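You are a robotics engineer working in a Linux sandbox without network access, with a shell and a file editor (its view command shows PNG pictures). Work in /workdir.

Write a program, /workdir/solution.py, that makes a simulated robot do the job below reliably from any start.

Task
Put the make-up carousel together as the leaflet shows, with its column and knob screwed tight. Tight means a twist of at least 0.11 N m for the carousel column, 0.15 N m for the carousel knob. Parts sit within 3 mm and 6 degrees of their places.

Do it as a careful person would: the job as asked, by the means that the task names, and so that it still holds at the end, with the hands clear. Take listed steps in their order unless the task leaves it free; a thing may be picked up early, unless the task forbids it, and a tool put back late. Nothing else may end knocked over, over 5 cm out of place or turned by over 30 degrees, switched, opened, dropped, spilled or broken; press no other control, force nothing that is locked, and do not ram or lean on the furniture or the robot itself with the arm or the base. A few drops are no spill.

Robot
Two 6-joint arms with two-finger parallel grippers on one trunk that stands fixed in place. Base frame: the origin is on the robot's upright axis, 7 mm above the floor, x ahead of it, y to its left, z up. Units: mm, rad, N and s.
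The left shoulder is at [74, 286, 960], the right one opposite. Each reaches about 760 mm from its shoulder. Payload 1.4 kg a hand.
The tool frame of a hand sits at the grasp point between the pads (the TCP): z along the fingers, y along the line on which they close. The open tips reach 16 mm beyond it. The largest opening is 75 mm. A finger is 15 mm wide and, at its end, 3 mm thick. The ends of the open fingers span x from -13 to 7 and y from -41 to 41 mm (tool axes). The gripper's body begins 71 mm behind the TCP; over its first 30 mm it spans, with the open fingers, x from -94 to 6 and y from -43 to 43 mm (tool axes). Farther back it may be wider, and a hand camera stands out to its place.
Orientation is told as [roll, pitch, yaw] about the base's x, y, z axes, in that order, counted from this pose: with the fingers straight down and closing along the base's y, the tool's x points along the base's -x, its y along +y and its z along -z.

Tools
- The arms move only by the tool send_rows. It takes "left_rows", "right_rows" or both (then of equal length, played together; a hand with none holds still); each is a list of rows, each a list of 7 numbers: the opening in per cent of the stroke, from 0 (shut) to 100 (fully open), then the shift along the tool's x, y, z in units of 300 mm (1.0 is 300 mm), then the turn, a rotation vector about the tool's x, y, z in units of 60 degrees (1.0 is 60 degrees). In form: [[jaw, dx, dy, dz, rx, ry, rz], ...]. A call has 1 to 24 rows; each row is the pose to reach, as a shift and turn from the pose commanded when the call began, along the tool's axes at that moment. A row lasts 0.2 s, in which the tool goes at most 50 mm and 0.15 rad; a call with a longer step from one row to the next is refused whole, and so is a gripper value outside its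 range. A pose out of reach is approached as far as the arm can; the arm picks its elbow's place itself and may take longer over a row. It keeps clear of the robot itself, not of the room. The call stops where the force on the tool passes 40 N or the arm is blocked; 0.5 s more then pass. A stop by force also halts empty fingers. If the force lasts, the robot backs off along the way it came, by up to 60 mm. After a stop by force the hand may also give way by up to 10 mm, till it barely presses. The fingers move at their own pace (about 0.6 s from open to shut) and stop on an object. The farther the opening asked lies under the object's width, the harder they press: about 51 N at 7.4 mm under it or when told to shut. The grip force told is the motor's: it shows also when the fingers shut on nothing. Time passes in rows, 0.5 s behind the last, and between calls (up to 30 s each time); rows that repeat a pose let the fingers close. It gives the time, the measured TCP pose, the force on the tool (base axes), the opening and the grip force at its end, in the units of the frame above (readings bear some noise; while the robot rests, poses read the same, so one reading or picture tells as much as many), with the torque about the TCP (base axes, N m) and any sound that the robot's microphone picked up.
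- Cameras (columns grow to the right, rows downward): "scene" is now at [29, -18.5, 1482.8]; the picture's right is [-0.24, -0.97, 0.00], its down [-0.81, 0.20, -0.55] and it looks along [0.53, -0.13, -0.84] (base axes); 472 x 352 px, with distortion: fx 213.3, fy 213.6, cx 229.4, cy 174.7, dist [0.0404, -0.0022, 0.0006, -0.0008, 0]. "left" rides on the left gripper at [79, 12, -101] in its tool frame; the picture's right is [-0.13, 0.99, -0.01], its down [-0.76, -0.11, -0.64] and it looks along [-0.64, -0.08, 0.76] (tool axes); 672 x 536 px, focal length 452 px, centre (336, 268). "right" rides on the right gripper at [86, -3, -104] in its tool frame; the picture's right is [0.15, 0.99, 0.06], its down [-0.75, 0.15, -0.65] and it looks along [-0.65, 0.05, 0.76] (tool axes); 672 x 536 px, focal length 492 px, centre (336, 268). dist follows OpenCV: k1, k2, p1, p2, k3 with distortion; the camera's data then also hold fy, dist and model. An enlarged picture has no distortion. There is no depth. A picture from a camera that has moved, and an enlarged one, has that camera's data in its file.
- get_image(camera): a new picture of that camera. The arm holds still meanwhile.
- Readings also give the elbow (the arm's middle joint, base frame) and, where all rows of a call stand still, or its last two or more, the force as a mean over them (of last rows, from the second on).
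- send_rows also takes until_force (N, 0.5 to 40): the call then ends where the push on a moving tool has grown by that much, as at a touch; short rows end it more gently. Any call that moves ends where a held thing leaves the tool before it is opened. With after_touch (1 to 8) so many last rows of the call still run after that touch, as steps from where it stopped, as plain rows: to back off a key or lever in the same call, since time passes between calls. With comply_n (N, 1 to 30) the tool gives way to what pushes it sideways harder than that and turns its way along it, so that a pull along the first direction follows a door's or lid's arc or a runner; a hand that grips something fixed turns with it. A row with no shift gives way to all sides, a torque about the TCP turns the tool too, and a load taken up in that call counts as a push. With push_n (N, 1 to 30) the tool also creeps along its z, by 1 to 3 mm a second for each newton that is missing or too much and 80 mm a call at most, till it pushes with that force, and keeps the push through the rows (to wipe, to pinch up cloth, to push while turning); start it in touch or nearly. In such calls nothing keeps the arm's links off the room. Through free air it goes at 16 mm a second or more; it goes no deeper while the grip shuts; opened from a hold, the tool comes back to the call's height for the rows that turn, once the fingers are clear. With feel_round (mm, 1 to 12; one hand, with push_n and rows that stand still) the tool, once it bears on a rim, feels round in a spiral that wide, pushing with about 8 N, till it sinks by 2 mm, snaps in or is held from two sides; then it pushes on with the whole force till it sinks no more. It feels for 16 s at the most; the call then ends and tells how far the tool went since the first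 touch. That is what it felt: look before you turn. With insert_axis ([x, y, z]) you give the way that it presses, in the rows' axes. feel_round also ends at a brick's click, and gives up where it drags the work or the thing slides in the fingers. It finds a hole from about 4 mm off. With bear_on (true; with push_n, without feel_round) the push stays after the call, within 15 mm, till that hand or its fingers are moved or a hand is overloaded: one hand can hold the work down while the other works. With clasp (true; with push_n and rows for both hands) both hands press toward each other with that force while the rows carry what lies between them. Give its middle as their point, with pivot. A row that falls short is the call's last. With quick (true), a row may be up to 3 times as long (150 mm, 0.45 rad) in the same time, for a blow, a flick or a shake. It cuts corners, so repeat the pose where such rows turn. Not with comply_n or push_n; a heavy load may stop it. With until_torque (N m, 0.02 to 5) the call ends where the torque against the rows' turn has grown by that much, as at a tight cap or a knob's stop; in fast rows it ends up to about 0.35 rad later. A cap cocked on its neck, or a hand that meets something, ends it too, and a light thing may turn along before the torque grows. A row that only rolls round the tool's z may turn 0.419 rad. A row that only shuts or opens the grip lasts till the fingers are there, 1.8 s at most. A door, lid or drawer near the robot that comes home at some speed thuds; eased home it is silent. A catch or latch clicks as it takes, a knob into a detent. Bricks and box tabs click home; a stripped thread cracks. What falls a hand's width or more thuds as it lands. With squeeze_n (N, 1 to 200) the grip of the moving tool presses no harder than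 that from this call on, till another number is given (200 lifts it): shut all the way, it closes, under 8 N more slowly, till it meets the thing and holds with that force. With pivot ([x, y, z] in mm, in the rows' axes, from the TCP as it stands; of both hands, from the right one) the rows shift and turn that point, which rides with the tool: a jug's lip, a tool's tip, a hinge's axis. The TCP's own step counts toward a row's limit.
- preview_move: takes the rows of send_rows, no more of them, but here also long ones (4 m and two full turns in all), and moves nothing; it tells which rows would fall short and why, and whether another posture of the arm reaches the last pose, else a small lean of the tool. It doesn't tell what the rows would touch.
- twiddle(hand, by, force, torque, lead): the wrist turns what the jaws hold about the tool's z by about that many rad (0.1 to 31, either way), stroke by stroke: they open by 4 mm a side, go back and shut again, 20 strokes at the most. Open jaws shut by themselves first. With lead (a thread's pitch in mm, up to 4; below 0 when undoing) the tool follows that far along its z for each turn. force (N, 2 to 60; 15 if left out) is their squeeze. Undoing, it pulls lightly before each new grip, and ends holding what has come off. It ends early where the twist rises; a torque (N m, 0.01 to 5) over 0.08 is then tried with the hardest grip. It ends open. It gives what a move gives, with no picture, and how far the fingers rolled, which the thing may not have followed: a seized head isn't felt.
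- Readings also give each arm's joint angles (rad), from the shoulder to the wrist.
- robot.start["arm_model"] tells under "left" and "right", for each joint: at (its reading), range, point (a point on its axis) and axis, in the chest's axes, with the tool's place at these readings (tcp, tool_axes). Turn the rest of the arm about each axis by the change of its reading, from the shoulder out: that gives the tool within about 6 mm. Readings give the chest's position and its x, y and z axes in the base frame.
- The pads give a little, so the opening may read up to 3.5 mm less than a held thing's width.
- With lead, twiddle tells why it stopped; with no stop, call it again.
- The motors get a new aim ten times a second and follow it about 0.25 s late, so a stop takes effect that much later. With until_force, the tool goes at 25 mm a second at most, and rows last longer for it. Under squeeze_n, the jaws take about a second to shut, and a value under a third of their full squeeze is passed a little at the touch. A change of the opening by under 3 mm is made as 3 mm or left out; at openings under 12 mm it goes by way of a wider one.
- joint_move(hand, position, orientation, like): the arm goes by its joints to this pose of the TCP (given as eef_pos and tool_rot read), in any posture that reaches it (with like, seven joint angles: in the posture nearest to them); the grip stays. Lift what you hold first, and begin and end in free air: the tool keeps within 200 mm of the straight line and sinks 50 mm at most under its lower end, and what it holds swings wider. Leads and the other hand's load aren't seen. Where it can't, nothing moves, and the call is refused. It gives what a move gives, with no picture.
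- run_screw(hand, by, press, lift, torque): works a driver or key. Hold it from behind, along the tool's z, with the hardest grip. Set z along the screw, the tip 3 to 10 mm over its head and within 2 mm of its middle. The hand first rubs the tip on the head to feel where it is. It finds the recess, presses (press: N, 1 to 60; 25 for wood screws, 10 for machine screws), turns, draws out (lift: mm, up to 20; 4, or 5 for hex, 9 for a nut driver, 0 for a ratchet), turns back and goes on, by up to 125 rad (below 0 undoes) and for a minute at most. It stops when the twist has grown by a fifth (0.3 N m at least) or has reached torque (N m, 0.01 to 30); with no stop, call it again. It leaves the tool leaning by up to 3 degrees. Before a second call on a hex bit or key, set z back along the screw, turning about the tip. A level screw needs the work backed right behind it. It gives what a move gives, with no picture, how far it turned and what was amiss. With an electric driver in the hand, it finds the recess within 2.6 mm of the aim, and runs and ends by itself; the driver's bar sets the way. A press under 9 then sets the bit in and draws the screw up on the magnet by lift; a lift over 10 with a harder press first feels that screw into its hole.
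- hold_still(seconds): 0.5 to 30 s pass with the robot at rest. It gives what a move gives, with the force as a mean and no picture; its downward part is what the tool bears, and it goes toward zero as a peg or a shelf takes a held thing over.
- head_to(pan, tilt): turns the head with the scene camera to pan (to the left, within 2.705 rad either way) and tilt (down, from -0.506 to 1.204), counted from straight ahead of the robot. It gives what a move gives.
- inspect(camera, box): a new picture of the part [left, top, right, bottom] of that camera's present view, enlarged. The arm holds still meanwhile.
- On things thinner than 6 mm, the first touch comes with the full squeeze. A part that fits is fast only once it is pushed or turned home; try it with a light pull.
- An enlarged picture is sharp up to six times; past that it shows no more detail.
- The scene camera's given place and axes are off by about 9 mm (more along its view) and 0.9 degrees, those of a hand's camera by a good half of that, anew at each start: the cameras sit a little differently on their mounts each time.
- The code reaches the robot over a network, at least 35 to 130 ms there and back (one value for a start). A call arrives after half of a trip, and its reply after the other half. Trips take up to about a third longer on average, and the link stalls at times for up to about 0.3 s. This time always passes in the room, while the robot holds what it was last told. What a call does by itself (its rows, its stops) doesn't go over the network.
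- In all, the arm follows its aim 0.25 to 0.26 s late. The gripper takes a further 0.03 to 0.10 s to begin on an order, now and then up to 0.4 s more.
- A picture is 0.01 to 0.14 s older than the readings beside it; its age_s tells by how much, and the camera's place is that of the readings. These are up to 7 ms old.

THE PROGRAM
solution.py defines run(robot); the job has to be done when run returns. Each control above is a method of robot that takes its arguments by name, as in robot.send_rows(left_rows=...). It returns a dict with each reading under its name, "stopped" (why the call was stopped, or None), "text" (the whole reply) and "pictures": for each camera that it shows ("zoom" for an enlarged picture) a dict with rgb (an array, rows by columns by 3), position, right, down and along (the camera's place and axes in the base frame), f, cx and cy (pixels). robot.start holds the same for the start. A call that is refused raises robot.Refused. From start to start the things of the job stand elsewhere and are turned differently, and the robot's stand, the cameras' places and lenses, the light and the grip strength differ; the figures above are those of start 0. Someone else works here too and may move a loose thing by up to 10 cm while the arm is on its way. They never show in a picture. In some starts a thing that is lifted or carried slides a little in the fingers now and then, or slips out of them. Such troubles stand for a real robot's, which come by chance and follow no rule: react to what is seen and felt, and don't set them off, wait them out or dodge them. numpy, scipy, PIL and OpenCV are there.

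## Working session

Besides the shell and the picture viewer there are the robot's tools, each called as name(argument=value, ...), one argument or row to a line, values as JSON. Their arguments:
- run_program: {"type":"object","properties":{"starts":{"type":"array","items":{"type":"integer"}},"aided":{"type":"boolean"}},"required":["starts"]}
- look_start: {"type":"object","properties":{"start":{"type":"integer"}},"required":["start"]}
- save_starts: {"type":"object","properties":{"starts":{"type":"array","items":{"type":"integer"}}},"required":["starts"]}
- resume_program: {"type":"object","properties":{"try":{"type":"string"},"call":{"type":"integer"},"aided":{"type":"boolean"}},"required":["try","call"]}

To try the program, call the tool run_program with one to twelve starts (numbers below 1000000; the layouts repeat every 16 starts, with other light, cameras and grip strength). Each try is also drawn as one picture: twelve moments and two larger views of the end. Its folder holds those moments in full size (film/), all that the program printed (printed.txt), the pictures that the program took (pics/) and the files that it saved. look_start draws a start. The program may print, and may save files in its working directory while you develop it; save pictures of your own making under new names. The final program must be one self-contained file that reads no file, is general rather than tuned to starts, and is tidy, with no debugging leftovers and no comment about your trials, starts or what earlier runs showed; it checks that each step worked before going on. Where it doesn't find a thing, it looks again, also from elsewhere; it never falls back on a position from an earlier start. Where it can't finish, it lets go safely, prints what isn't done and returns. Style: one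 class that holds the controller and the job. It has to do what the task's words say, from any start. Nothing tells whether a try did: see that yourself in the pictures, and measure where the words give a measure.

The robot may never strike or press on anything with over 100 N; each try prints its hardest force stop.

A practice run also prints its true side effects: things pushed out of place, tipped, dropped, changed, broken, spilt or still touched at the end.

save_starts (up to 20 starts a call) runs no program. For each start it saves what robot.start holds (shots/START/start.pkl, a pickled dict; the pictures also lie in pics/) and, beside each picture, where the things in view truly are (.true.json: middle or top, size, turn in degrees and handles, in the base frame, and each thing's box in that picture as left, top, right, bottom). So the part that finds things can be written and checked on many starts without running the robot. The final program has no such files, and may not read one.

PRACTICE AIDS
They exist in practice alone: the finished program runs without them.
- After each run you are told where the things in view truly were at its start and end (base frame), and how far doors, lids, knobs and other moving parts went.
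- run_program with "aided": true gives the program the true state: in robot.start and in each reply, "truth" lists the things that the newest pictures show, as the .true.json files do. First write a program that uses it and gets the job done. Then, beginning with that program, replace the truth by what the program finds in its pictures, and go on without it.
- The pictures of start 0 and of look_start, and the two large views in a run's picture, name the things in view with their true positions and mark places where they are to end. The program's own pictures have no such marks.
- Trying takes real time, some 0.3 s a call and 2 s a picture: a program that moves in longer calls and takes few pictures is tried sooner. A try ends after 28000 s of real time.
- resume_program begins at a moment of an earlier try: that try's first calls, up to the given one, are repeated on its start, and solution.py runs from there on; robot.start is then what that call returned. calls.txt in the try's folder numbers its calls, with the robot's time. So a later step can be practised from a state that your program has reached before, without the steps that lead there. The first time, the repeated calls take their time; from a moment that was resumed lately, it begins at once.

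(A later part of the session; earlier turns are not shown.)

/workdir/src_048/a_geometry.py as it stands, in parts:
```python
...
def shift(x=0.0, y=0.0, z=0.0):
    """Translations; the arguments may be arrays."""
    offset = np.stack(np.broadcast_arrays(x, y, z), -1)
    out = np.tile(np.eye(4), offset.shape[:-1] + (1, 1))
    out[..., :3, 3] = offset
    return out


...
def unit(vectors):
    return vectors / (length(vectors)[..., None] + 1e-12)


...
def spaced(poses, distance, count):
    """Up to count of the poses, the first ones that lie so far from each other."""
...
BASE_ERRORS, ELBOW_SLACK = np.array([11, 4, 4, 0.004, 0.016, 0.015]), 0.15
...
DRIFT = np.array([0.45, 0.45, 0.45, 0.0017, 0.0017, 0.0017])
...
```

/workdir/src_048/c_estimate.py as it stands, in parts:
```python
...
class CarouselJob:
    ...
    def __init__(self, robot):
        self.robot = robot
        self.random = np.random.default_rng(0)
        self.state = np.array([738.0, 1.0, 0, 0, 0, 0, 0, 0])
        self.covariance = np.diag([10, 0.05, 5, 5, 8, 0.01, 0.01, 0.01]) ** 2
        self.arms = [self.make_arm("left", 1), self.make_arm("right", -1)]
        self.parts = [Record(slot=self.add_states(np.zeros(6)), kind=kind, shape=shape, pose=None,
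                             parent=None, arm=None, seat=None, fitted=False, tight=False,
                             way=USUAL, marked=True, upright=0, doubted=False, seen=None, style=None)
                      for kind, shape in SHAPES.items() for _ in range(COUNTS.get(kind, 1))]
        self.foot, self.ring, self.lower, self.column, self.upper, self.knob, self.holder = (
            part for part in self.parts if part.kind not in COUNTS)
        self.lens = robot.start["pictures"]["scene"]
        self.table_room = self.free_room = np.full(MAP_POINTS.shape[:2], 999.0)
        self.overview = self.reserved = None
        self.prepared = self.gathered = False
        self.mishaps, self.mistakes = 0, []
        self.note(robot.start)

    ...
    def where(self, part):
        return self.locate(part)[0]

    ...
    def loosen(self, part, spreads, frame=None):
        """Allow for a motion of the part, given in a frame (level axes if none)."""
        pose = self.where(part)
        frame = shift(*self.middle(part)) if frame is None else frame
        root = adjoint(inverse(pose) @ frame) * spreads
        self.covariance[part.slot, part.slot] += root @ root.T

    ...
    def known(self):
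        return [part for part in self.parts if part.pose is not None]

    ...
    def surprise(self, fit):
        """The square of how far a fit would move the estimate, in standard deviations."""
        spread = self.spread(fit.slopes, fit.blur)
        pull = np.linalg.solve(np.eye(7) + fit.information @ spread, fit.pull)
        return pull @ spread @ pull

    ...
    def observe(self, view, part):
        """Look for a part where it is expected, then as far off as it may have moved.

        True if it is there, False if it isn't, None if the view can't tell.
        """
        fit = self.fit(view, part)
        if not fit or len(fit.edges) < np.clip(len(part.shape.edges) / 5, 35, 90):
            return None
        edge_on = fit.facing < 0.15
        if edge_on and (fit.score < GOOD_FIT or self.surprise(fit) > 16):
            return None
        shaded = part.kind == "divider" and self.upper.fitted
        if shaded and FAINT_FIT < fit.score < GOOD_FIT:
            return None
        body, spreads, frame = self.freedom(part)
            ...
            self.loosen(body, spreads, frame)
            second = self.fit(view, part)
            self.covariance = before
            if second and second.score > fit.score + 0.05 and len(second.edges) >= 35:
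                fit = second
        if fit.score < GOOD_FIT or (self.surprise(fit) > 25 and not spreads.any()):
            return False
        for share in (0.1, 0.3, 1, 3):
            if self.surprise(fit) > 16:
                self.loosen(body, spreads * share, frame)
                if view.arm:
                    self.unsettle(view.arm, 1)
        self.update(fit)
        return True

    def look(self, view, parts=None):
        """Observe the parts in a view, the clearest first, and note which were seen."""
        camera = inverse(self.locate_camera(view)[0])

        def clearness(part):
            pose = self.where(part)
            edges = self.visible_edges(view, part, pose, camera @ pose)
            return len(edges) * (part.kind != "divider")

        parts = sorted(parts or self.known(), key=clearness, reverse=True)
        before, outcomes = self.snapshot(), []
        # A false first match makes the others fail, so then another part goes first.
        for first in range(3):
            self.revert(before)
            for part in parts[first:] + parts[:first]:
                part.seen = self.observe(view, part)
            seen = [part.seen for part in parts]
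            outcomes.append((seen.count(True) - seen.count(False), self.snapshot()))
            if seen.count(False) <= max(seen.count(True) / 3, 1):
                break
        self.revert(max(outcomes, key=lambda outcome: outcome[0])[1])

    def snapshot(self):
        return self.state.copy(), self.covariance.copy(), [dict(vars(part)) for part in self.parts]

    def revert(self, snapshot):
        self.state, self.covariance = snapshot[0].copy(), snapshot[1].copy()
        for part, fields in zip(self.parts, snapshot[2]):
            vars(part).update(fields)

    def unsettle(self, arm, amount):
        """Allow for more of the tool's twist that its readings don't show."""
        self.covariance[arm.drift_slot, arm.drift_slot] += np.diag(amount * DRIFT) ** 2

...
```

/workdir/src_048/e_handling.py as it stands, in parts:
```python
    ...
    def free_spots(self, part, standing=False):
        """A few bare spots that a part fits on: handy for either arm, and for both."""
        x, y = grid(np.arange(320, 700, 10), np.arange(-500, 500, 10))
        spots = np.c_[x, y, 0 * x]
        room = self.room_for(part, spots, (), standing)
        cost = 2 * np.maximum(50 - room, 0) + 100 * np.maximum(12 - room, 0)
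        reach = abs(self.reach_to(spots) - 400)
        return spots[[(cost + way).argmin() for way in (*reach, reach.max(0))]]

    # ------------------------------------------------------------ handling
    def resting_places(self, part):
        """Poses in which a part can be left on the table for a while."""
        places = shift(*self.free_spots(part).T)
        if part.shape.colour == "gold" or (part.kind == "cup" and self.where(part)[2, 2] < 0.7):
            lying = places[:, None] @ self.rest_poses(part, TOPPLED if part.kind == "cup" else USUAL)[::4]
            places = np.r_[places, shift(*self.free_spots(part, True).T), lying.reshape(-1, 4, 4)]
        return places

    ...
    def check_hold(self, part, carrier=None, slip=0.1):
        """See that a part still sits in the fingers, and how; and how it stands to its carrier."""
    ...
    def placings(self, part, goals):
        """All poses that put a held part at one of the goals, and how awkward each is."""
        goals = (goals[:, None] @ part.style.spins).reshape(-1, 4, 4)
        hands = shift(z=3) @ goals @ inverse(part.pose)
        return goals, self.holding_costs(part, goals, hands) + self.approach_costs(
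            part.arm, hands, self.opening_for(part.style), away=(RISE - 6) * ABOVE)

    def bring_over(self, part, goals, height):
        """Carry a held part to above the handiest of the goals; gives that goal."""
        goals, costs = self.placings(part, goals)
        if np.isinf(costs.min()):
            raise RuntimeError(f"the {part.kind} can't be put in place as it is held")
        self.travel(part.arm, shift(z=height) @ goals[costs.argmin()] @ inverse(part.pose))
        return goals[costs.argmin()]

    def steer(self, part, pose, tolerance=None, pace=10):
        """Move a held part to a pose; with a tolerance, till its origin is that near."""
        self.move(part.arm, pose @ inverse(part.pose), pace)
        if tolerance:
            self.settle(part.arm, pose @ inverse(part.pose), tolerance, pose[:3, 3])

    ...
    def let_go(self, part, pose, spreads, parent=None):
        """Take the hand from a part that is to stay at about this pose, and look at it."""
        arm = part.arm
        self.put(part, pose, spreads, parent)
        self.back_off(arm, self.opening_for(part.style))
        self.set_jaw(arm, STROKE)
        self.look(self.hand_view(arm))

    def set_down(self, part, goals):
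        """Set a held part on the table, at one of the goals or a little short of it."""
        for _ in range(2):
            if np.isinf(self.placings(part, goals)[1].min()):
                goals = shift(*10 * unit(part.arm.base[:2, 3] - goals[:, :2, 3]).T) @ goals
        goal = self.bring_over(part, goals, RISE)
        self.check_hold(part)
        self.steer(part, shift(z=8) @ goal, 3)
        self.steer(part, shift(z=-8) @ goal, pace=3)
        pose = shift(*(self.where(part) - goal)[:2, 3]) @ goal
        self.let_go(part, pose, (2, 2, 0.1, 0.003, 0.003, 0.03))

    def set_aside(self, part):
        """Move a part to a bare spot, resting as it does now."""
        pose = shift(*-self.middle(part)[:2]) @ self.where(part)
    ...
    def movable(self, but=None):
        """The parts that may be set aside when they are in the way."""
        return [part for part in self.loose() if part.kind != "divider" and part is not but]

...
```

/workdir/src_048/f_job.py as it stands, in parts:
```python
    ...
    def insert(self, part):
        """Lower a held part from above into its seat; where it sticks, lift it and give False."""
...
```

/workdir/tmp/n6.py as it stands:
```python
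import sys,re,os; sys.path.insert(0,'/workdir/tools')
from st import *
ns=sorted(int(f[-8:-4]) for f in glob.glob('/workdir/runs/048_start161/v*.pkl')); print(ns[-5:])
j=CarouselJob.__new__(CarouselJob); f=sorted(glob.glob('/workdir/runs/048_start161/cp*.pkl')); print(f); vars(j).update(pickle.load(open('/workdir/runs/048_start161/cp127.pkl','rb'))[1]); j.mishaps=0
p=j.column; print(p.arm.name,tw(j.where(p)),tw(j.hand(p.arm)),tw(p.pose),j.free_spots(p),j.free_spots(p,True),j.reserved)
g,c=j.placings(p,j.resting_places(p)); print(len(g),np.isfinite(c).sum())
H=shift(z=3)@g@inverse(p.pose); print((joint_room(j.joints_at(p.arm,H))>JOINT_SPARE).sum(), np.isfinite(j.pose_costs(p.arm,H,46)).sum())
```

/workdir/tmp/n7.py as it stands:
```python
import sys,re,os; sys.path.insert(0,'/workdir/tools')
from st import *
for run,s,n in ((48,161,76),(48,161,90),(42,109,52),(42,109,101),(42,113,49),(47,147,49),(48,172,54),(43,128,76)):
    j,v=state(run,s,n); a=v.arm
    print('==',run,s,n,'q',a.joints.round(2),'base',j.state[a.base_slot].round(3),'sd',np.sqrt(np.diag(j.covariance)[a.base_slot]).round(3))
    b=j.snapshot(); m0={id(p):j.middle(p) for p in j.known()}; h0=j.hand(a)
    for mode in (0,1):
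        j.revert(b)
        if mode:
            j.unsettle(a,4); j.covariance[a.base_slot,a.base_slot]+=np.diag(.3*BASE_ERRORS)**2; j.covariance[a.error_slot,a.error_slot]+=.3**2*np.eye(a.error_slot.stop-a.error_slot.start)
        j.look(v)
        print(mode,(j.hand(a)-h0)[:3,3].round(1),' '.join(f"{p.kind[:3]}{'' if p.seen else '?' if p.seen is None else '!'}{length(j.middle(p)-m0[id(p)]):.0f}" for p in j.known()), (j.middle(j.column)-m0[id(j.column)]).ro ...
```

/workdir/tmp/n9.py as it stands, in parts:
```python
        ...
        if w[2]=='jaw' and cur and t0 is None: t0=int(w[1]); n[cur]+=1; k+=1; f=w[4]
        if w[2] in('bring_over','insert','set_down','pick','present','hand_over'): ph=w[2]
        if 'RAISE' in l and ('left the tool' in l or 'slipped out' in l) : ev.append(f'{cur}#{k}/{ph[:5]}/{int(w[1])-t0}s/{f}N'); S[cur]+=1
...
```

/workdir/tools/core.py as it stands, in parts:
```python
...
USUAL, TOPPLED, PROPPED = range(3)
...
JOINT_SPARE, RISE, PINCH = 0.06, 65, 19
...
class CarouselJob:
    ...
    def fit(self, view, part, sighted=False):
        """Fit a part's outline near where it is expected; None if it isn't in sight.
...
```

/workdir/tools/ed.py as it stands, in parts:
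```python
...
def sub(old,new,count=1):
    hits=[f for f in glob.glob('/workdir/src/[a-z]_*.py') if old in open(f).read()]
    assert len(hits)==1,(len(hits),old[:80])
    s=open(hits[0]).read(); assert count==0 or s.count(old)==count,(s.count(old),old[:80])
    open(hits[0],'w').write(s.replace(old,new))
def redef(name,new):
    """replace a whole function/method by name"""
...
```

```bash
cd /workdir && grep -n "class Record" -A8 src/a_geometry.py; grep -n "^Record\|def spaced" -A10 src/[ab]_*.py | head -30; python - <<'E'
import sys; sys.path.insert(0,'tools')
from ed import *
sub('''        fit = self.fit(view, part)
        if not fit or len(fit.edges) < np.clip''','''        fit, part.moved = self.fit(view, part), False
        if not fit or len(fit.edges) < np.clip''')
sub('''            if self.surprise(fit) > 16:
                self.loosen(body, spreads * share, frame)
''','''            if self.surprise(fit) > 16:
                part.moved = True
                self.loosen(body, spreads * share, frame)
''')
sub('''    def look(self, view, parts=None):''','''    def look(self, view, parts=None):''')
sub('''        self.revert(max(outcomes, key=lambda outcome: outcome[0])[1])

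''','''        self.revert(max(outcomes, key=lambda outcome: outcome[0])[1])

    def look(self, view, parts=None):
        """Observe parts in a view; if several seem to have moved at once, it is the hand that is off."""
        before, parts = self.snapshot(), parts or self.known()
        self.observe_all(view, parts)
        moved = [part.fitted for part in parts if part.moved and (part.fitted or part in self.movable())]
        if view.arm and moved.count(False) + any(moved) > 1:
            self.revert(before)
            self.unsettle(view.arm, 4, lasting=0.3)
            self.observe_all(view, parts)

''')
sub('''    def look(self, view, parts=None):
        """Observe the parts in a view, the clearest first, and note which were seen."""''','''    def observe_all(self, view, parts):
        """Observe parts in a view, the clearest first, and note which were seen."""''')
sub("parts = sorted(parts or self.known(), key=clearness, reverse=True)","parts = sorted(parts, key=clearness, reverse=True)")
redef('unsettle','''    def unsettle(self, arm, amount, lasting=0):
        """Allow for more of the tool's twist that its readings don't show: here, and in all postures."""
        for slot, spreads in ((arm.drift_slot, amount * DRIFT), (arm.base_slot, lasting * BASE_ERRORS),
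                              (arm.error_slot, lasting)):
            self.covariance[slot, slot] += np.eye(slot.stop - slot.start) * spreads ** 2
''')
sub("""way=USUAL, marked=True, upright=0, doubted=False, seen=None, style=None)""","""way=USUAL, marked=True, upright=0, doubted=False, seen=None, moved=False)""")
sub("parent=None, arm=None, seat=None, fitted=False, tight=False,","parent=None, arm=None, style=None, seat=None, fitted=False, tight=False,")
redef('set_down','''    def set_down(self, part, goals):
        """Set a held part on the table at one of the goals; if need be a little short of it, or above."""
        inward = unit(part.arm.base[:2, 3] - goals[:, :2, 3]).T
        for above, short in itertools.product((0, 7, 14), (0, 10, 20)):
            near = shift(*short * inward, above) @ goals
            if np.isfinite(self.placings(part, near)[1].min()):
                break
        goal = self.bring_over(part, near, RISE)
        self.check_hold(part)
        self.steer(part, shift(z=8) @ goal, 3)
        self.steer(part, shift(z=-8) @ goal, pace=3)
        pose = shift(*(self.where(part) - goal)[:2, 3], -above) @ goal
        self.let_go(part, pose, (2, 2, 0.1, 0.003, 0.003, 0.03))
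''')
sub('''        """A few bare spots that a part fits on: handy for either arm, and for both."""''','''        """A few bare spots that a part fits on: handy for either arm, for both, and more after mishaps."""''')
sub('''        return spots[[(cost + way).argmin() for way in (*reach, reach.max(0))]]
''','''        spares = spaced(shift(*spots[np.argsort(cost + reach.min(0))[:400]].T), 80, self.mishaps + 1)[1:]
        return np.array([*spots[[(cost + way).argmin() for way in (*reach, reach.max(0))]],
                         *(pose[:3, 3] for pose in spares)])
''')
E
./build.sh; sed -i 's/for mode in (0,1):/for mode in (0,):/' tmp/n7.py; python tmp/n7.py | grep -v ==; cat >> tmp/n6.py <<'E'
for m in (0,1,3):
    j.mishaps=m; G=j.resting_places(p); print(m,j.free_spots(p).tolist(),[int(np.isfinite(j.placings(p,shift(z=a)@G)[1]).sum()) for a in (0,7,14)])
E
python tmp/n6.py | tail -3
```

```text
src/a_geometry.py:113:def spaced(poses, distance, count):
src/a_geometry.py-114-    """Up to count of the poses, the first ones that lie so far from each other."""
src/a_geometry.py-115-    chosen = []
src/a_geometry.py-116-    while len(poses) and len(chosen) < count:
src/a_geometry.py-117-        chosen.append(poses[0])
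src/a_geometry.py-118-        poses = poses[length((poses - poses[0])[:, :3, 3]) > distance]
src/a_geometry.py-119-    return chosen
src/a_geometry.py-120-
src/a_geometry.py-121-
src/a_geometry.py-122-def grid(*axes):
src/a_geometry.py-123-    """All combinations of the axes' values, as one flat array for each axis."""
0 [ 2.9 -0.5 -4.5] foo2 rin3 low2 div?3 div?3 div?3 div?3 div?3 div?3 col2 upp?3 kno2 cup2 cup2 cup2 hol?3 [ 0.8 -2.4 -0. ]
0 [9.4 4.7 2.2] foo0 rin?0 low?0 div?0 div?0 div?0 div?0 div?0 div?0 col0 upp?0 kno?0 cup?0 cup0 cup?0 hol?0 [-0.2 -0.  -0. ]
0 [-2.1  3.1 -0.2] foo10 rin10 low?9 div?10 div?10 div?10 div?10 div?10 div?10 col10 upp?10 kno?9 cup?9 cup?9 cup9 hol?10 [ 9.5  2.3 -0. ]
0 [-2.8  3.5 -0.6] foo?5 rin?3 low5 div?3 div?3 div?3 div?3 div?3 div?3 col7 upp?4 kno?5 cup?5 cup5 cup4 hol?3 [ 4.6 -4.6  0. ]
0 [ 9.4 -0.9  2.3] foo1 rin?1 low?1 div?1 div?1 div?1 div?1 div?1 div?1 col1 upp?1 kno?0 cup?1 cup?0 cup?1 hol?1 [-0.5 -0.5  0.1]
0 [0.9 0.2 0.2] foo9 rin?2 low?1 div?2 div?2 div?2 div?2 div?2 div?2 col1 upp?2 kno?1 cup?1 cup?1 cup?1 hol?2 [-0.8  0.7  0. ]
0 [-3.9  2.5  1.4] foo5 rin?6 low4 div?6 div?6 div?6 div?6 div?6 div?6 col4 upp?6 kno5 cup!3 cup4 cup?3 hol?6 [ 3.9  1.  -0. ]
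0 [-4.3  3.1  3.3] foo4 rin?3 low5 div?4 div?4 div?4 div?4 div?4 div?4 col?3 upp?3 kno5 cup5 cup5 cup4 hol?4 [ 3.   1.9 -0.1]
0 [[430, -280, 0], [450, -290, 0], [430, -280, 0]] [0, 31, 66]
1 [[430.0, -280.0, 0.0], [450.0, -290.0, 0.0], [430.0, -280.0, 0.0], [520.0, -330.0, 0.0]] [0, 41, 84]
3 [[430.0, -280.0, 0.0], [450.0, -290.0, 0.0], [430.0, -280.0, 0.0], [520.0, -330.0, 0.0], [540.0, -410.0, 0.0], [680.0, 140.0, 0.0]] [0, 46, 96]
```

```bash
cd /workdir && ls && cat build.sh && ls tmp/skew tmp/stopat 2>&1; cat tmp/stage.json; wc -l src/*.py; cat tools/devsol.py; ls runs | tail -3
```

```text
build.sh
pics
runs
shots
solution.py
src
src_031
src_033
src_037
src_038
src_039
src_040
src_043
src_044
src_048
start0
tmp
tools
#!/bin/sh
cd /workdir && cat src/[a-z]_*.py > tools/core.py && python -m py_compile tools/core.py
ls: cannot access 'tmp/skew': No such file or directory
ls: cannot access 'tmp/stopat': No such file or directory
{}
   558 src/a_geometry.py
   262 src/b_vision.py
   734 src/c_estimate.py
   255 src/d_motion.py
   508 src/e_handling.py
   434 src/f_job.py
  2751 total
import sys; sys.path.insert(0,'/workdir/tools')
from dev import *
def run(robot): resume(robot) if robot.start['time_s']>1 else main(robot)
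048_start173
048_start174
048_start175
```

```bash
cd /workdir && cat src/f_job.py
```

```text
    # ------------------------------------------------------------ fitting

    def place_foot(self):
        """Set the foot where both arms can work on it."""
        self.next_part("foot")
        spot = self.choose_spot()
        self.reserved = np.r_[spot, self.lower.shape.radius * self.scale + 10][None]
        self.clear_ground(self.reserved, self.foot)
        goals = shift(*spot)[None]
        self.take(self.foot, goals)
        self.set_down(self.foot, goals)
        self.confirm(self.foot)
        self.put(self.foot, shift(*self.foot.pose[:3, 3]), np.zeros(6), kept=(1, 1, 1, 1, 1, 0))
        self.foot.fitted = True

    def risk(self, part):
        """How likely it is that taking a part upsets others: through the holder, or at once."""
        if part.kind != "divider":
            return 0
        foot, play = apply(self.where(part), self.scale * segment_edge((-35, 0, 9), (35, 0, 9))[:, :3]), 0
        if self.holder.pose is not None:
            along = abs(apply(inverse(self.where(self.holder)), foot)[:, 0].mean()) / self.scale
            # Beyond the last slot, no wall would catch a divider that topples.
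            play = 9 if along > HOLDER_SLOTS[-1] + 6 else self.distance(self.holder, foot).min().clip(-2, 6)
        return min(self.grips_here(part)[1].min(), 40) - play + 13 * part.doubted

    def next_part(self, kind):
        """A part of a kind that is still to be fitted; it is searched for if need be."""
        for search in (self.survey, lambda: self.search(kind), None):
            parts = [part for part in self.known() if part.kind == kind and not part.fitted]
            if parts:
                begun = [part for part in parts if part.arm or part.parent]
                return begun[0] if begun else min(
                    parts, key=lambda part: self.risk(part) + self.mishaps ** 3 * self.random.random())
            if search:
                search()
        raise RuntimeError(f"a {kind} is nowhere to be seen")

    def free_seats(self, kind):
        seats = self.scaled(PLACES[kind].seats)
        for part in self.of_kind(kind):
            if part.fitted:
                seats = seats[length((seats - part.seat)[:, :3, 3]) > 10]
        return seats

    def carrier_for(self, part):
        return self.of_kind(PLACES[part.kind].on)[0]

    def seat_of(self, part):
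        """Where a part is to sit, in the world."""
        return self.where(self.carrier_for(part)) @ part.seat

    def offset(self, part):
        """A part's pose, counted from its seat."""
        return inverse(self.seat_of(part)) @ self.where(part)

    def lower_to(self, part, height, lean=None):
        """Lower a held part gently to a height over its seat; False if it sticks before.

        With a lean, it is kept in line with a spot that far from the seat's middle.
        """
        def offset():
            return (self.where(part) - self.seat_of(part))[:3, 3]

        aim = offset()[2]
        while offset()[2] > height:
            if aim < offset()[2] - 9:
                return False
            step = np.clip(offset()[2] - height, 2.5, 2.5 if lean is not None else 8)
            aside = (0, 0) if lean is None else np.clip(0.6 * (lean - offset())[:2], -1.2, 1.2)
            self.nudge(part.arm, np.r_[aside, -step])
            aim -= step
        return True

    def on_stud(self, part):
        """Look whether a held part has come down round its stud, and hasn't swung aside in the fingers."""
        self.relax(part.arm)
        self.check_hold(part, self.lower, slip=1)
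        offset = shift(z=-PLACES[part.kind].thread) @ self.offset(part)
        return length(offset[:3, 3]) < 5 and offset[2, 2] > np.cos(8 * DEG)

    def insert(self, part):
        """Lower a held part from above into its seat; where it sticks, lift it and give False."""
        arm, place = part.arm, PLACES[part.kind]
        mouth, plate = place.mouth * self.scale, part.kind == "divider"
        # A divider comes down clear of the hub, then finds its slot by leaning on it.
        outward = unit(self.where(self.carrier_for(part))[:3, :2] @ part.seat[:2, 3]) * plate
        for spare, tolerance in ((13, 1.5), (5, 0.8)):
            self.check_hold(part, self.carrier_for(part))
            self.steer(part, shift(*2 * outward + (mouth + spare) * UP) @ self.seat_of(part), tolerance)
        if plate:
            self.nudge(arm, -2.5 * outward)
        self.lower_to(part, mouth + 0.5, -outward)
        # Circling would only spin the tier under a divider.
        for radius in (0,) if plate else (0, 3, 6):
            if radius:
                self.nudge(arm, 7 * UP)
                self.wiggle(arm, radius)
            if self.lower_to(part, mouth - 6):
                self.lower_to(part, place.thread + 2.5)
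            *aside, height = self.offset(part)[:3, 3]
            if height < place.thread + 3 or np.hypot(*aside) > (3.5 if place.thread else 8):
                break
        self.loosen(self.foot, 0.5 * NUDGED)
        if self.offset(part)[2, 3] < place.thread + 4 and (not place.thread or self.on_stud(part)):
            return True
        self.steer(part, shift(z=mouth + 15 - self.offset(part)[2, 3]) @ self.where(part), pace=5)
        self.loosen(part, 0.5 * SLIPPED, self.hand(arm))
        return False

    def lay_on(self, kind):
        """Bring the next part of a kind to its seat, or to the start of its thread."""
        part, place = self.next_part(kind), PLACES[kind]
        carrier, seats = self.carrier_for(part), self.free_seats(kind)
        for _ in range(3):
            self.take(part, self.where(carrier) @ seats)
            arm, frame = part.arm, self.where(carrier)
            part.seat = inverse(frame) @ self.bring_over(part, frame @ seats, place.mouth * self.scale + 28)
            if self.insert(part) or self.insert(part):
                break
            if kind == "divider":
                self.present(part)
        else:
            raise RuntimeError(f"the {kind} doesn't go into its seat")
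        self.let_go(part, shift(z=place.thread) @ self.seat_of(part), (1, 1, 3, 0.04, 0.04, 0.04), carrier)
        self.check_seat(part, arm, place.thread)

    def confirm(self, part):
        """Make sure that a part was seen where it is thought to be."""
        missed = part.seen is False and part in self.movable()
        part.doubted |= missed
        if not part.seen:
            self.look(self.head_view(self.middle(part)), [part])
        if part.seen is False or (missed and not part.seen and self.mishaps < ATTEMPTS / 2):
            raise RuntimeError(f"the {part.kind} isn't where it should be")

    def sits(self, part, thread):
        """Whether a part is in its seat, or on the start of its thread above it."""
        offset = shift(z=-thread) @ self.offset(part)
        angles = turn_vector(offset @ turn("z", -heading(offset) * (part.shape.fold == 1)))
        # A part that is down on a pin is in place, though it hides what it has pushed along.
        weights = (1, 1, 1) if part.kind in COUNTS else (0.2, 0.2, 1)
        return length(offset[:3, 3] * weights) < 2.5 + thread / 3 and length(angles) < 5 * DEG

    def check_seat(self, part, arm, thread=0):
        """Look till a part is seen to sit right, and take it as fitted from then on."""
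        part.fitted, views = False, self.views_of(part, arm)
        while not (part.seen and self.sits(part, thread)):
            view = next(views, None)
            if view is None:
                raise RuntimeError(f"the {part.kind} doesn't sit right")
            self.loosen(self.foot, 0.5 * NUDGED)
            self.loosen(part, (1, 1, 2, 0.03, 0.03, 0.03))
            self.look(view)
        spin = turn("z", heading(self.offset(part)) * (part.shape.fold > 2))
        if part is self.lower:
            self.foot.pose = shift(*(self.where(part) - self.seat_of(part))[:2, 3]) @ self.foot.pose
        self.put(part, shift(z=thread) @ self.seat_of(part) @ spin,
                 (0.3, 0.3, 0.4 + thread / 3, 0.005, 0.005, 0.01), part.parent,
                 kept=(0, 0, 0, 0, 0, part.shape.fold > 2))
        part.fitted = True

    # ------------------------------------------------------------ screwing

    def screwing_grips(self, arm, part, ignored=()):
        """Rings of grips on a part's top, in clockwise order; and which the arm has room for."""
        style = part.style
        hands = style.hands[style.hands[:, 2, 2] < -0.6]
        grips = spins(48)[::-1] @ self.scaled(style.contacts[-1]) @ hands[:, None]
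        poses = shift(z=[[[0]], [[-8]]]) @ self.where(part) @ grips
        free = np.isfinite(self.pose_costs(arm, poses, self.opening_for(style), (part, *ignored)))
        free &= joint_room(self.joints_at(arm, poses)) > 1.5 * JOINT_SPARE
        free &= joint_room(self.joints_at(arm, backed_off(poses, 45 * ABOVE))) > 0
        return grips, free.all(0)

    def tier_grips(self, tier):
        """Grips on a fitted tier: on the upper one's rim, or on the lower one's dividers from outside."""
        if tier is self.upper:
            return self.grips(tier, tier.style).poses.reshape(-1, 4, 4)
        spin, depth, tilt = grid((0, np.pi), (10, 22), np.r_[-55:-30:5, 45:80:5] * DEG)
        return (self.scaled(SLOTS[:, None] @ shift(depth, 0, 38)) @ turn("z", spin) @ TOOL_DOWN
                @ turn("y", -tilt) @ shift(1.5, 0, -10)).reshape(-1, 4, 4)

    def plan_brace(self, arm, part):
        """The grip on the lower tier that leaves an arm most room, and if loose parts block it."""
        helper, braces = self.other(arm), self.tier_grips(self.lower)
        grips, good = self.screwing_grips(arm, part, (helper,))
        swept = self.balls_at(arm, self.where(part) @ grips[good], STROKE)
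        poses = self.where(self.lower) @ braces
        now, cleared = (self.approach_costs(helper, poses, PINCH, (arm, *ignored), RISE * BEHIND)
                        for ignored in ((), self.movable()))
        costs = np.minimum(now, cleared + 3)
        for k in np.flatnonzero(np.isfinite(costs)):
            free = good.copy()
            free[good] = ball_gaps(swept, self.balls_at(helper, poses[k], 3)).min(-1) > ARMS_APART + 5
            costs[k] += 40 / (len(best_stroke(grips, free)) + 1)
        if np.isinf(costs.min()):
            raise RuntimeError("there is no room to hold the carousel")
        return braces[costs.argmin()], np.isinf(now[costs.argmin()])

    def brace(self, arm, part):
        """Have the other hand hold the lower tier while an arm screws a part."""
        helper = self.other(arm)
        grip, blocked = self.plan_brace(arm, part)
        if blocked:
            hand = self.where(self.lower) @ grip
            balls = np.vstack([self.balls_at(helper, backed_off(hand, share * RISE * BEHIND), STROKE)
                               for share in (0, 0.5, 1)])
            self.clear_ground(balls[balls[:, 2] - balls[:, 3] < 75] + (0, 0, 0, 5))
            self.park(arm)
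        self.reach_for(helper, self.lower, grip, PINCH, RISE * BEHIND)
        self.set_jaw(helper, 0, 45)
        if helper.opening < 0.8:
            raise RuntimeError("the fingers missed the divider")

    def sweep(self, arm, poses, **options):
        """Take the hand through poses, pressing down a little and losing its sideways lag."""
        lag = (arm.aim - arm.read)[:3, 3]
        self.play(arm, [shift(*lag[:2] * fade, -4) @ self.reading_for(arm, pose)
                        for pose, fade in zip(poses, np.linspace(1, 0, len(poses)))], **options)

    def run_down(self, arm, part):
        """Turn a part stroke by stroke; True once it withstands the twist.

        A stroke starts with a firm grip, which tightens a part that is down. It goes
        on with a light one, which slips where the part meets its seat.
        """
        grips = best_stroke(*self.screwing_grips(arm, part))
        if len(grips) < 7:
            raise RuntimeError(f"there is no room to turn the {part.kind}")
        opening = self.opening_for(part.style)
        self.reach_for(arm, part, grips[0], opening, 45 * ABOVE)
        for turns in np.arange(0, MOST_TURNS, (len(grips) - 1) / 48):
            height = max(PLACES[part.kind].thread - PITCH * turns, 0)
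            poses = shift(z=height - self.offset(part)[2, 3]) @ self.where(part) @ grips
            self.settle(arm, poses[0], 1.5)
            self.set_jaw(arm, 0)
            if arm.opening < 0.7 * part.style.width:
                raise RuntimeError(f"the fingers missed the {part.kind}")
            for step in range(1, 6):
                self.sweep(arm, poses[[step, step]])
                twist = self.reply[arm.name + "_wrist_torque"][2]
                if twist < SNUG and step > 1:
                    break
                if twist > TIGHT or step == 5:
                    return True
            self.sweep(arm, poses[step:], squeeze_n=10)
            self.relax(arm)
            self.set_jaw(arm, opening)
            reached = length(turn_vector(inverse(poses) @ self.hand(arm))).argmin()
            self.sweep(arm, poses[reached::-1])
        return False

    def misalignment(self, tier):
        """Look how far a tier is turned from its heading, give or take sixths of a turn."""
        view = self.head_view(self.middle(tier))
        self.observe_turn(view, tier)
        self.look(view)
        if tier is self.lower:
            return wrap(heading(self.where(tier)) - SIDEWAYS, 60 * DEG)
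        angle = heading(self.offset(tier))
        tier.seat = tier.seat @ turn("z", angle - wrap(angle, 60 * DEG))
        return wrap(angle, 60 * DEG)

    def align(self, tier, arms, tolerance):
        """Swing a tier round its axis to its heading, with one of the arms."""
        grips = self.tier_grips(tier)
        for _ in range(3):
            for arm in arms:
                self.park(arm)
            turns = turn("z", -self.misalignment(tier) * np.arange(3) / 2)
            if abs(heading(turns[-1])) < tolerance:
                return
            hands = self.where(tier) @ turns[::2, None] @ grips
            costs = np.sum([lean_costs(hands) + self.approach_costs(arm, hands, PINCH, (), RISE * BEHIND)
                            for arm in arms], 1)
            if np.isinf(costs.min()):
                return
            side, way = np.unravel_index(costs.argmin(), costs.shape)
            arm, grip = arms[side], grips[way]
            self.reach_for(arm, tier, grip, PINCH, RISE * BEHIND)
            self.set_jaw(arm, 0, 10)
            for pose in self.where(tier) @ turns[1:]:
                self.move(arm, pose @ grip, 4)
            self.settle(arm, pose @ grip, 1.5)
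            self.put(tier, pose, (0.3, 0.3, 0.3, 0.005, 0.005, 0.05), tier.parent)
            self.loosen(self.foot, 0.5 * NUDGED)
            self.back_off(arm, PINCH, RISE * BEHIND)
        self.park(arm)

    def screw(self, kind):
        """Screw a part tight, while the other hand keeps the carousel from turning along."""
        part = self.of_kind(kind)[0]
        arm = self.nearest_arm(part)
        arm, helper = (arm, self.other(arm)) if self.mishaps % 4 < 2 else (self.other(arm), arm)
        if part.seen is False:
            self.check_seat(part, arm, PLACES[kind].thread / 2)
        self.align(self.lower, self.arms, 4.5 * DEG)
        self.brace(arm, part)
        if part is self.knob:
            self.align(self.upper, [arm], 3.5 * DEG)
        tight = self.run_down(arm, part)
        self.loosen(self.foot, 0.5 * NUDGED)
        self.back_off(arm, self.opening_for(part.style))
        self.back_off(helper, PINCH, RISE * BEHIND)
        self.park(helper)
        if not tight:
            raise RuntimeError(f"the {kind} doesn't get tight")
        self.put(part, self.seat_of(part), (0.5, 0.5, 3, 0.02, 0.02, 0), part.parent)
        self.set_jaw(arm, STROKE)
        self.look(self.hand_view(arm))
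        self.check_seat(part, arm)
        part.tight = True
        self.survey()

    # ------------------------------------------------------------ the whole job

    def search(self, kind):
        """Look down with the hands' cameras till a loose part of a kind shows, first behind the others."""
        eye = self.locate_camera(self.overview)[0][:3, 3]
        rays = [self.middle(part) - eye for part in self.known()]
        spots = [*(eye - ray * eye[2] / ray[2] for ray in rays),
                 *((x, y, 0) for y in (-520, -320, -90, 90, 320) for x in (420, 600))]
        for spot in np.array(spaced(shift(*np.transpose(spots)), 90, 20))[:, :3, 3]:
            if any(part.kind == kind for part in self.loose()):
                return
            arm = self.arms[self.reach_to(spot).argmin()]
            poses = self.viewpoints(arm, spot, 350)
            if len(poses):
                self.park(self.other(arm))
                arm.jaw = STROKE
                slants = (poses @ arm.mount)[:, 2, 2] + 0.02 * self.mishaps * self.random.random(len(poses))
                self.travel(arm, poses[slants.argmin()])
                view = self.hand_view(arm)
                self.look(view)
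                self.find_all(view)

    def prepare(self):
        """Find the parts, and learn the errors of the arms and cameras on them."""
        self.note(self.robot.head_to(pan=0, tilt=0.97))
        self.survey()
        if len(self.known()) < 5:
            raise RuntimeError("the parts are not to be seen")
        for arm in self.arms:
            self.calibrate(arm)
        self.survey()
        self.prepared = True

    def withdraw(self, arm):
        """Open the fingers a little and draw them away from things, the way that has most room."""
        opening = min(arm.opening + 14, STROKE)
        aways = 50 * np.array([ABOVE, BEHIND, (ABOVE + BEHIND) / 2])
        poses = np.array([[backed_off(self.hand(arm), share * away) for share in (0.3, 0.6, 1)]
                          for away in aways])
        gaps = self.gaps(arm, move_balls(poses, self.moving_balls(arm, opening))).min(2)
        self.back_off(arm, opening, aways[np.minimum(gaps, 10).sum(1).argmax()])

    def recover(self):
        """After a mishap: get the hands clear and see anew where everything is."""
        for arm in sorted(self.arms, key=lambda arm: -arm.read[2, 3]):
            part, gap = self.held(arm), self.gaps(arm, self.robot_balls(arm)).min()
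            if part:
                self.set_jaw(arm, 0, part.style.squeeze)
                if not self.still_held(part):
                    self.lose(part)
            if self.held(arm):
                self.move(arm, shift(z=40 * (gap < 60)) @ self.hand(arm))
                if part.kind == "divider":
                    return
                self.set_down(part, self.resting_places(part))
            elif gap < 20:
                self.withdraw(arm)
        self.survey()

    def check_work(self):
        """Make sure that the fitted parts still sit right, and get the hands clear."""
        self.survey()
        for part in [part for part in self.known() if part.parent and part.seen is False]:
            self.check_seat(part, self.nearest_arm(part))
        for arm in self.arms:
            self.park(arm)

    def give_up(self):
        """Leave what the hands hold on the table, and get them clear."""
        self.recover()
        for arm in self.arms:
            if self.held(arm):
                self.set_down(self.held(arm), self.resting_places(self.held(arm)))
            self.park(arm)

    def persist(self, step, *arguments):
        """Carry a step out, starting over after mishaps; False if it doesn't succeed."""
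        for self.mishaps in range(ATTEMPTS):
            try:
                if self.mishaps:
                    self.recover()
                step(*arguments)
                return True
            except Exception as trouble:
                print(f"Trouble: {trouble}.")
        return False

    def steps_left(self):
        """What is still to be done, in the leaflet's order."""
        steps = [] if self.prepared else [("finding the parts", self.prepare)]
        if not self.foot.fitted:
            steps.append(("placing the foot", self.place_foot))
        for kind, place in PLACES.items():
            if kind == "column" and not self.gathered:
                steps.append(("bringing the last parts near", self.gather))
            for part in self.of_kind(kind):
                if not part.fitted:
                    steps.append((f"fitting the {kind}", self.lay_on, kind))
                if place.thread and not part.tight:
                    steps.append((f"tightening the {kind}", self.screw, kind))
        return steps

    def run(self):
        for _ in range(MOST_STEPS):
            if not self.steps_left():
                self.persist(self.check_work)
            if not (self.steps_left() and self.persist(*self.steps_left()[0][1:])):
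                break
        left = ", ".join(step[0] for step in self.steps_left())
        if left:
            self.persist(self.give_up)
        elif abs(wrap(heading(self.offset(self.upper)), 60 * DEG)) > 6 * DEG:
            left = "lining up the tiers"
        print(f"Not done: {left}." if left else "The carousel is built.")


def run(robot):
    CarouselJob(robot).run()
```

```bash
cd /workdir && ./build.sh && cp tools/devsol.py solution.py && diff -r src src_048 | head -150
```

```text
diff -r src/c_estimate.py src_048/c_estimate.py
34,35c34,35
<                              parent=None, arm=None, style=None, seat=None, fitted=False, tight=False,
<                              way=USUAL, marked=True, upright=0, doubted=False, seen=None, moved=False)
---
>                              parent=None, arm=None, seat=None, fitted=False, tight=False,
>                              way=USUAL, marked=True, upright=0, doubted=False, seen=None, style=None)
283c283
<         fit, part.moved = self.fit(view, part), False
---
>         fit = self.fit(view, part)
304d303
<                 part.moved = True
311,312c310,311
<     def observe_all(self, view, parts):
<         """Observe parts in a view, the clearest first, and note which were seen."""
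---
>     def look(self, view, parts=None):
>         """Observe the parts in a view, the clearest first, and note which were seen."""
320c319
<         parts = sorted(parts, key=clearness, reverse=True)
---
>         parts = sorted(parts or self.known(), key=clearness, reverse=True)
333,342d331
<     def look(self, view, parts=None):
<         """Observe parts in a view; if several seem to have moved at once, it is the hand that is off."""
<         before, parts = self.snapshot(), parts or self.known()
<         self.observe_all(view, parts)
<         moved = [part.fitted for part in parts if part.moved and (part.fitted or part in self.movable())]
<         if view.arm and moved.count(False) + any(moved) > 1:
<             self.revert(before)
<             self.unsettle(view.arm, 4, lasting=0.3)
<             self.observe_all(view, parts)
< 
351,355c340,342
<     def unsettle(self, arm, amount, lasting=0):
<         """Allow for more of the tool's twist that its readings don't show: here, and in all postures."""
<         for slot, spreads in ((arm.drift_slot, amount * DRIFT), (arm.base_slot, lasting * BASE_ERRORS),
<                               (arm.error_slot, lasting)):
<             self.covariance[slot, slot] += np.eye(slot.stop - slot.start) * spreads ** 2
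---
>     def unsettle(self, arm, amount):
>         """Allow for more of the tool's twist that its readings don't show."""
>         self.covariance[arm.drift_slot, arm.drift_slot] += np.diag(amount * DRIFT) ** 2
diff -r src/e_handling.py src_048/e_handling.py
84c84
<         """A few bare spots that a part fits on: handy for either arm, for both, and more after mishaps."""
---
>         """A few bare spots that a part fits on: handy for either arm, and for both."""
90,92c90
<         spares = spaced(shift(*spots[np.argsort(cost + reach.min(0))[:400]].T), 80, self.mishaps + 1)[1:]
<         return np.array([*spots[[(cost + way).argmin() for way in (*reach, reach.max(0))]],
<                          *(pose[:3, 3] for pose in spares)])
---
>         return spots[[(cost + way).argmin() for way in (*reach, reach.max(0))]]
450,456c448,452
<         """Set a held part on the table at one of the goals; if need be a little short of it, or above."""
<         inward = unit(part.arm.base[:2, 3] - goals[:, :2, 3]).T
<         for above, short in itertools.product((0, 7, 14), (0, 10, 20)):
<             near = shift(*short * inward, above) @ goals
<             if np.isfinite(self.placings(part, near)[1].min()):
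<                 break
<         goal = self.bring_over(part, near, RISE)
---
>         """Set a held part on the table, at one of the goals or a little short of it."""
>         for _ in range(2):
>             if np.isinf(self.placings(part, goals)[1].min()):
>                 goals = shift(*10 * unit(part.arm.base[:2, 3] - goals[:, :2, 3]).T) @ goals
>         goal = self.bring_over(part, goals, RISE)
460c456
<         pose = shift(*(self.where(part) - goal)[:2, 3], -above) @ goal
---
>         pose = shift(*(self.where(part) - goal)[:2, 3]) @ goal
```

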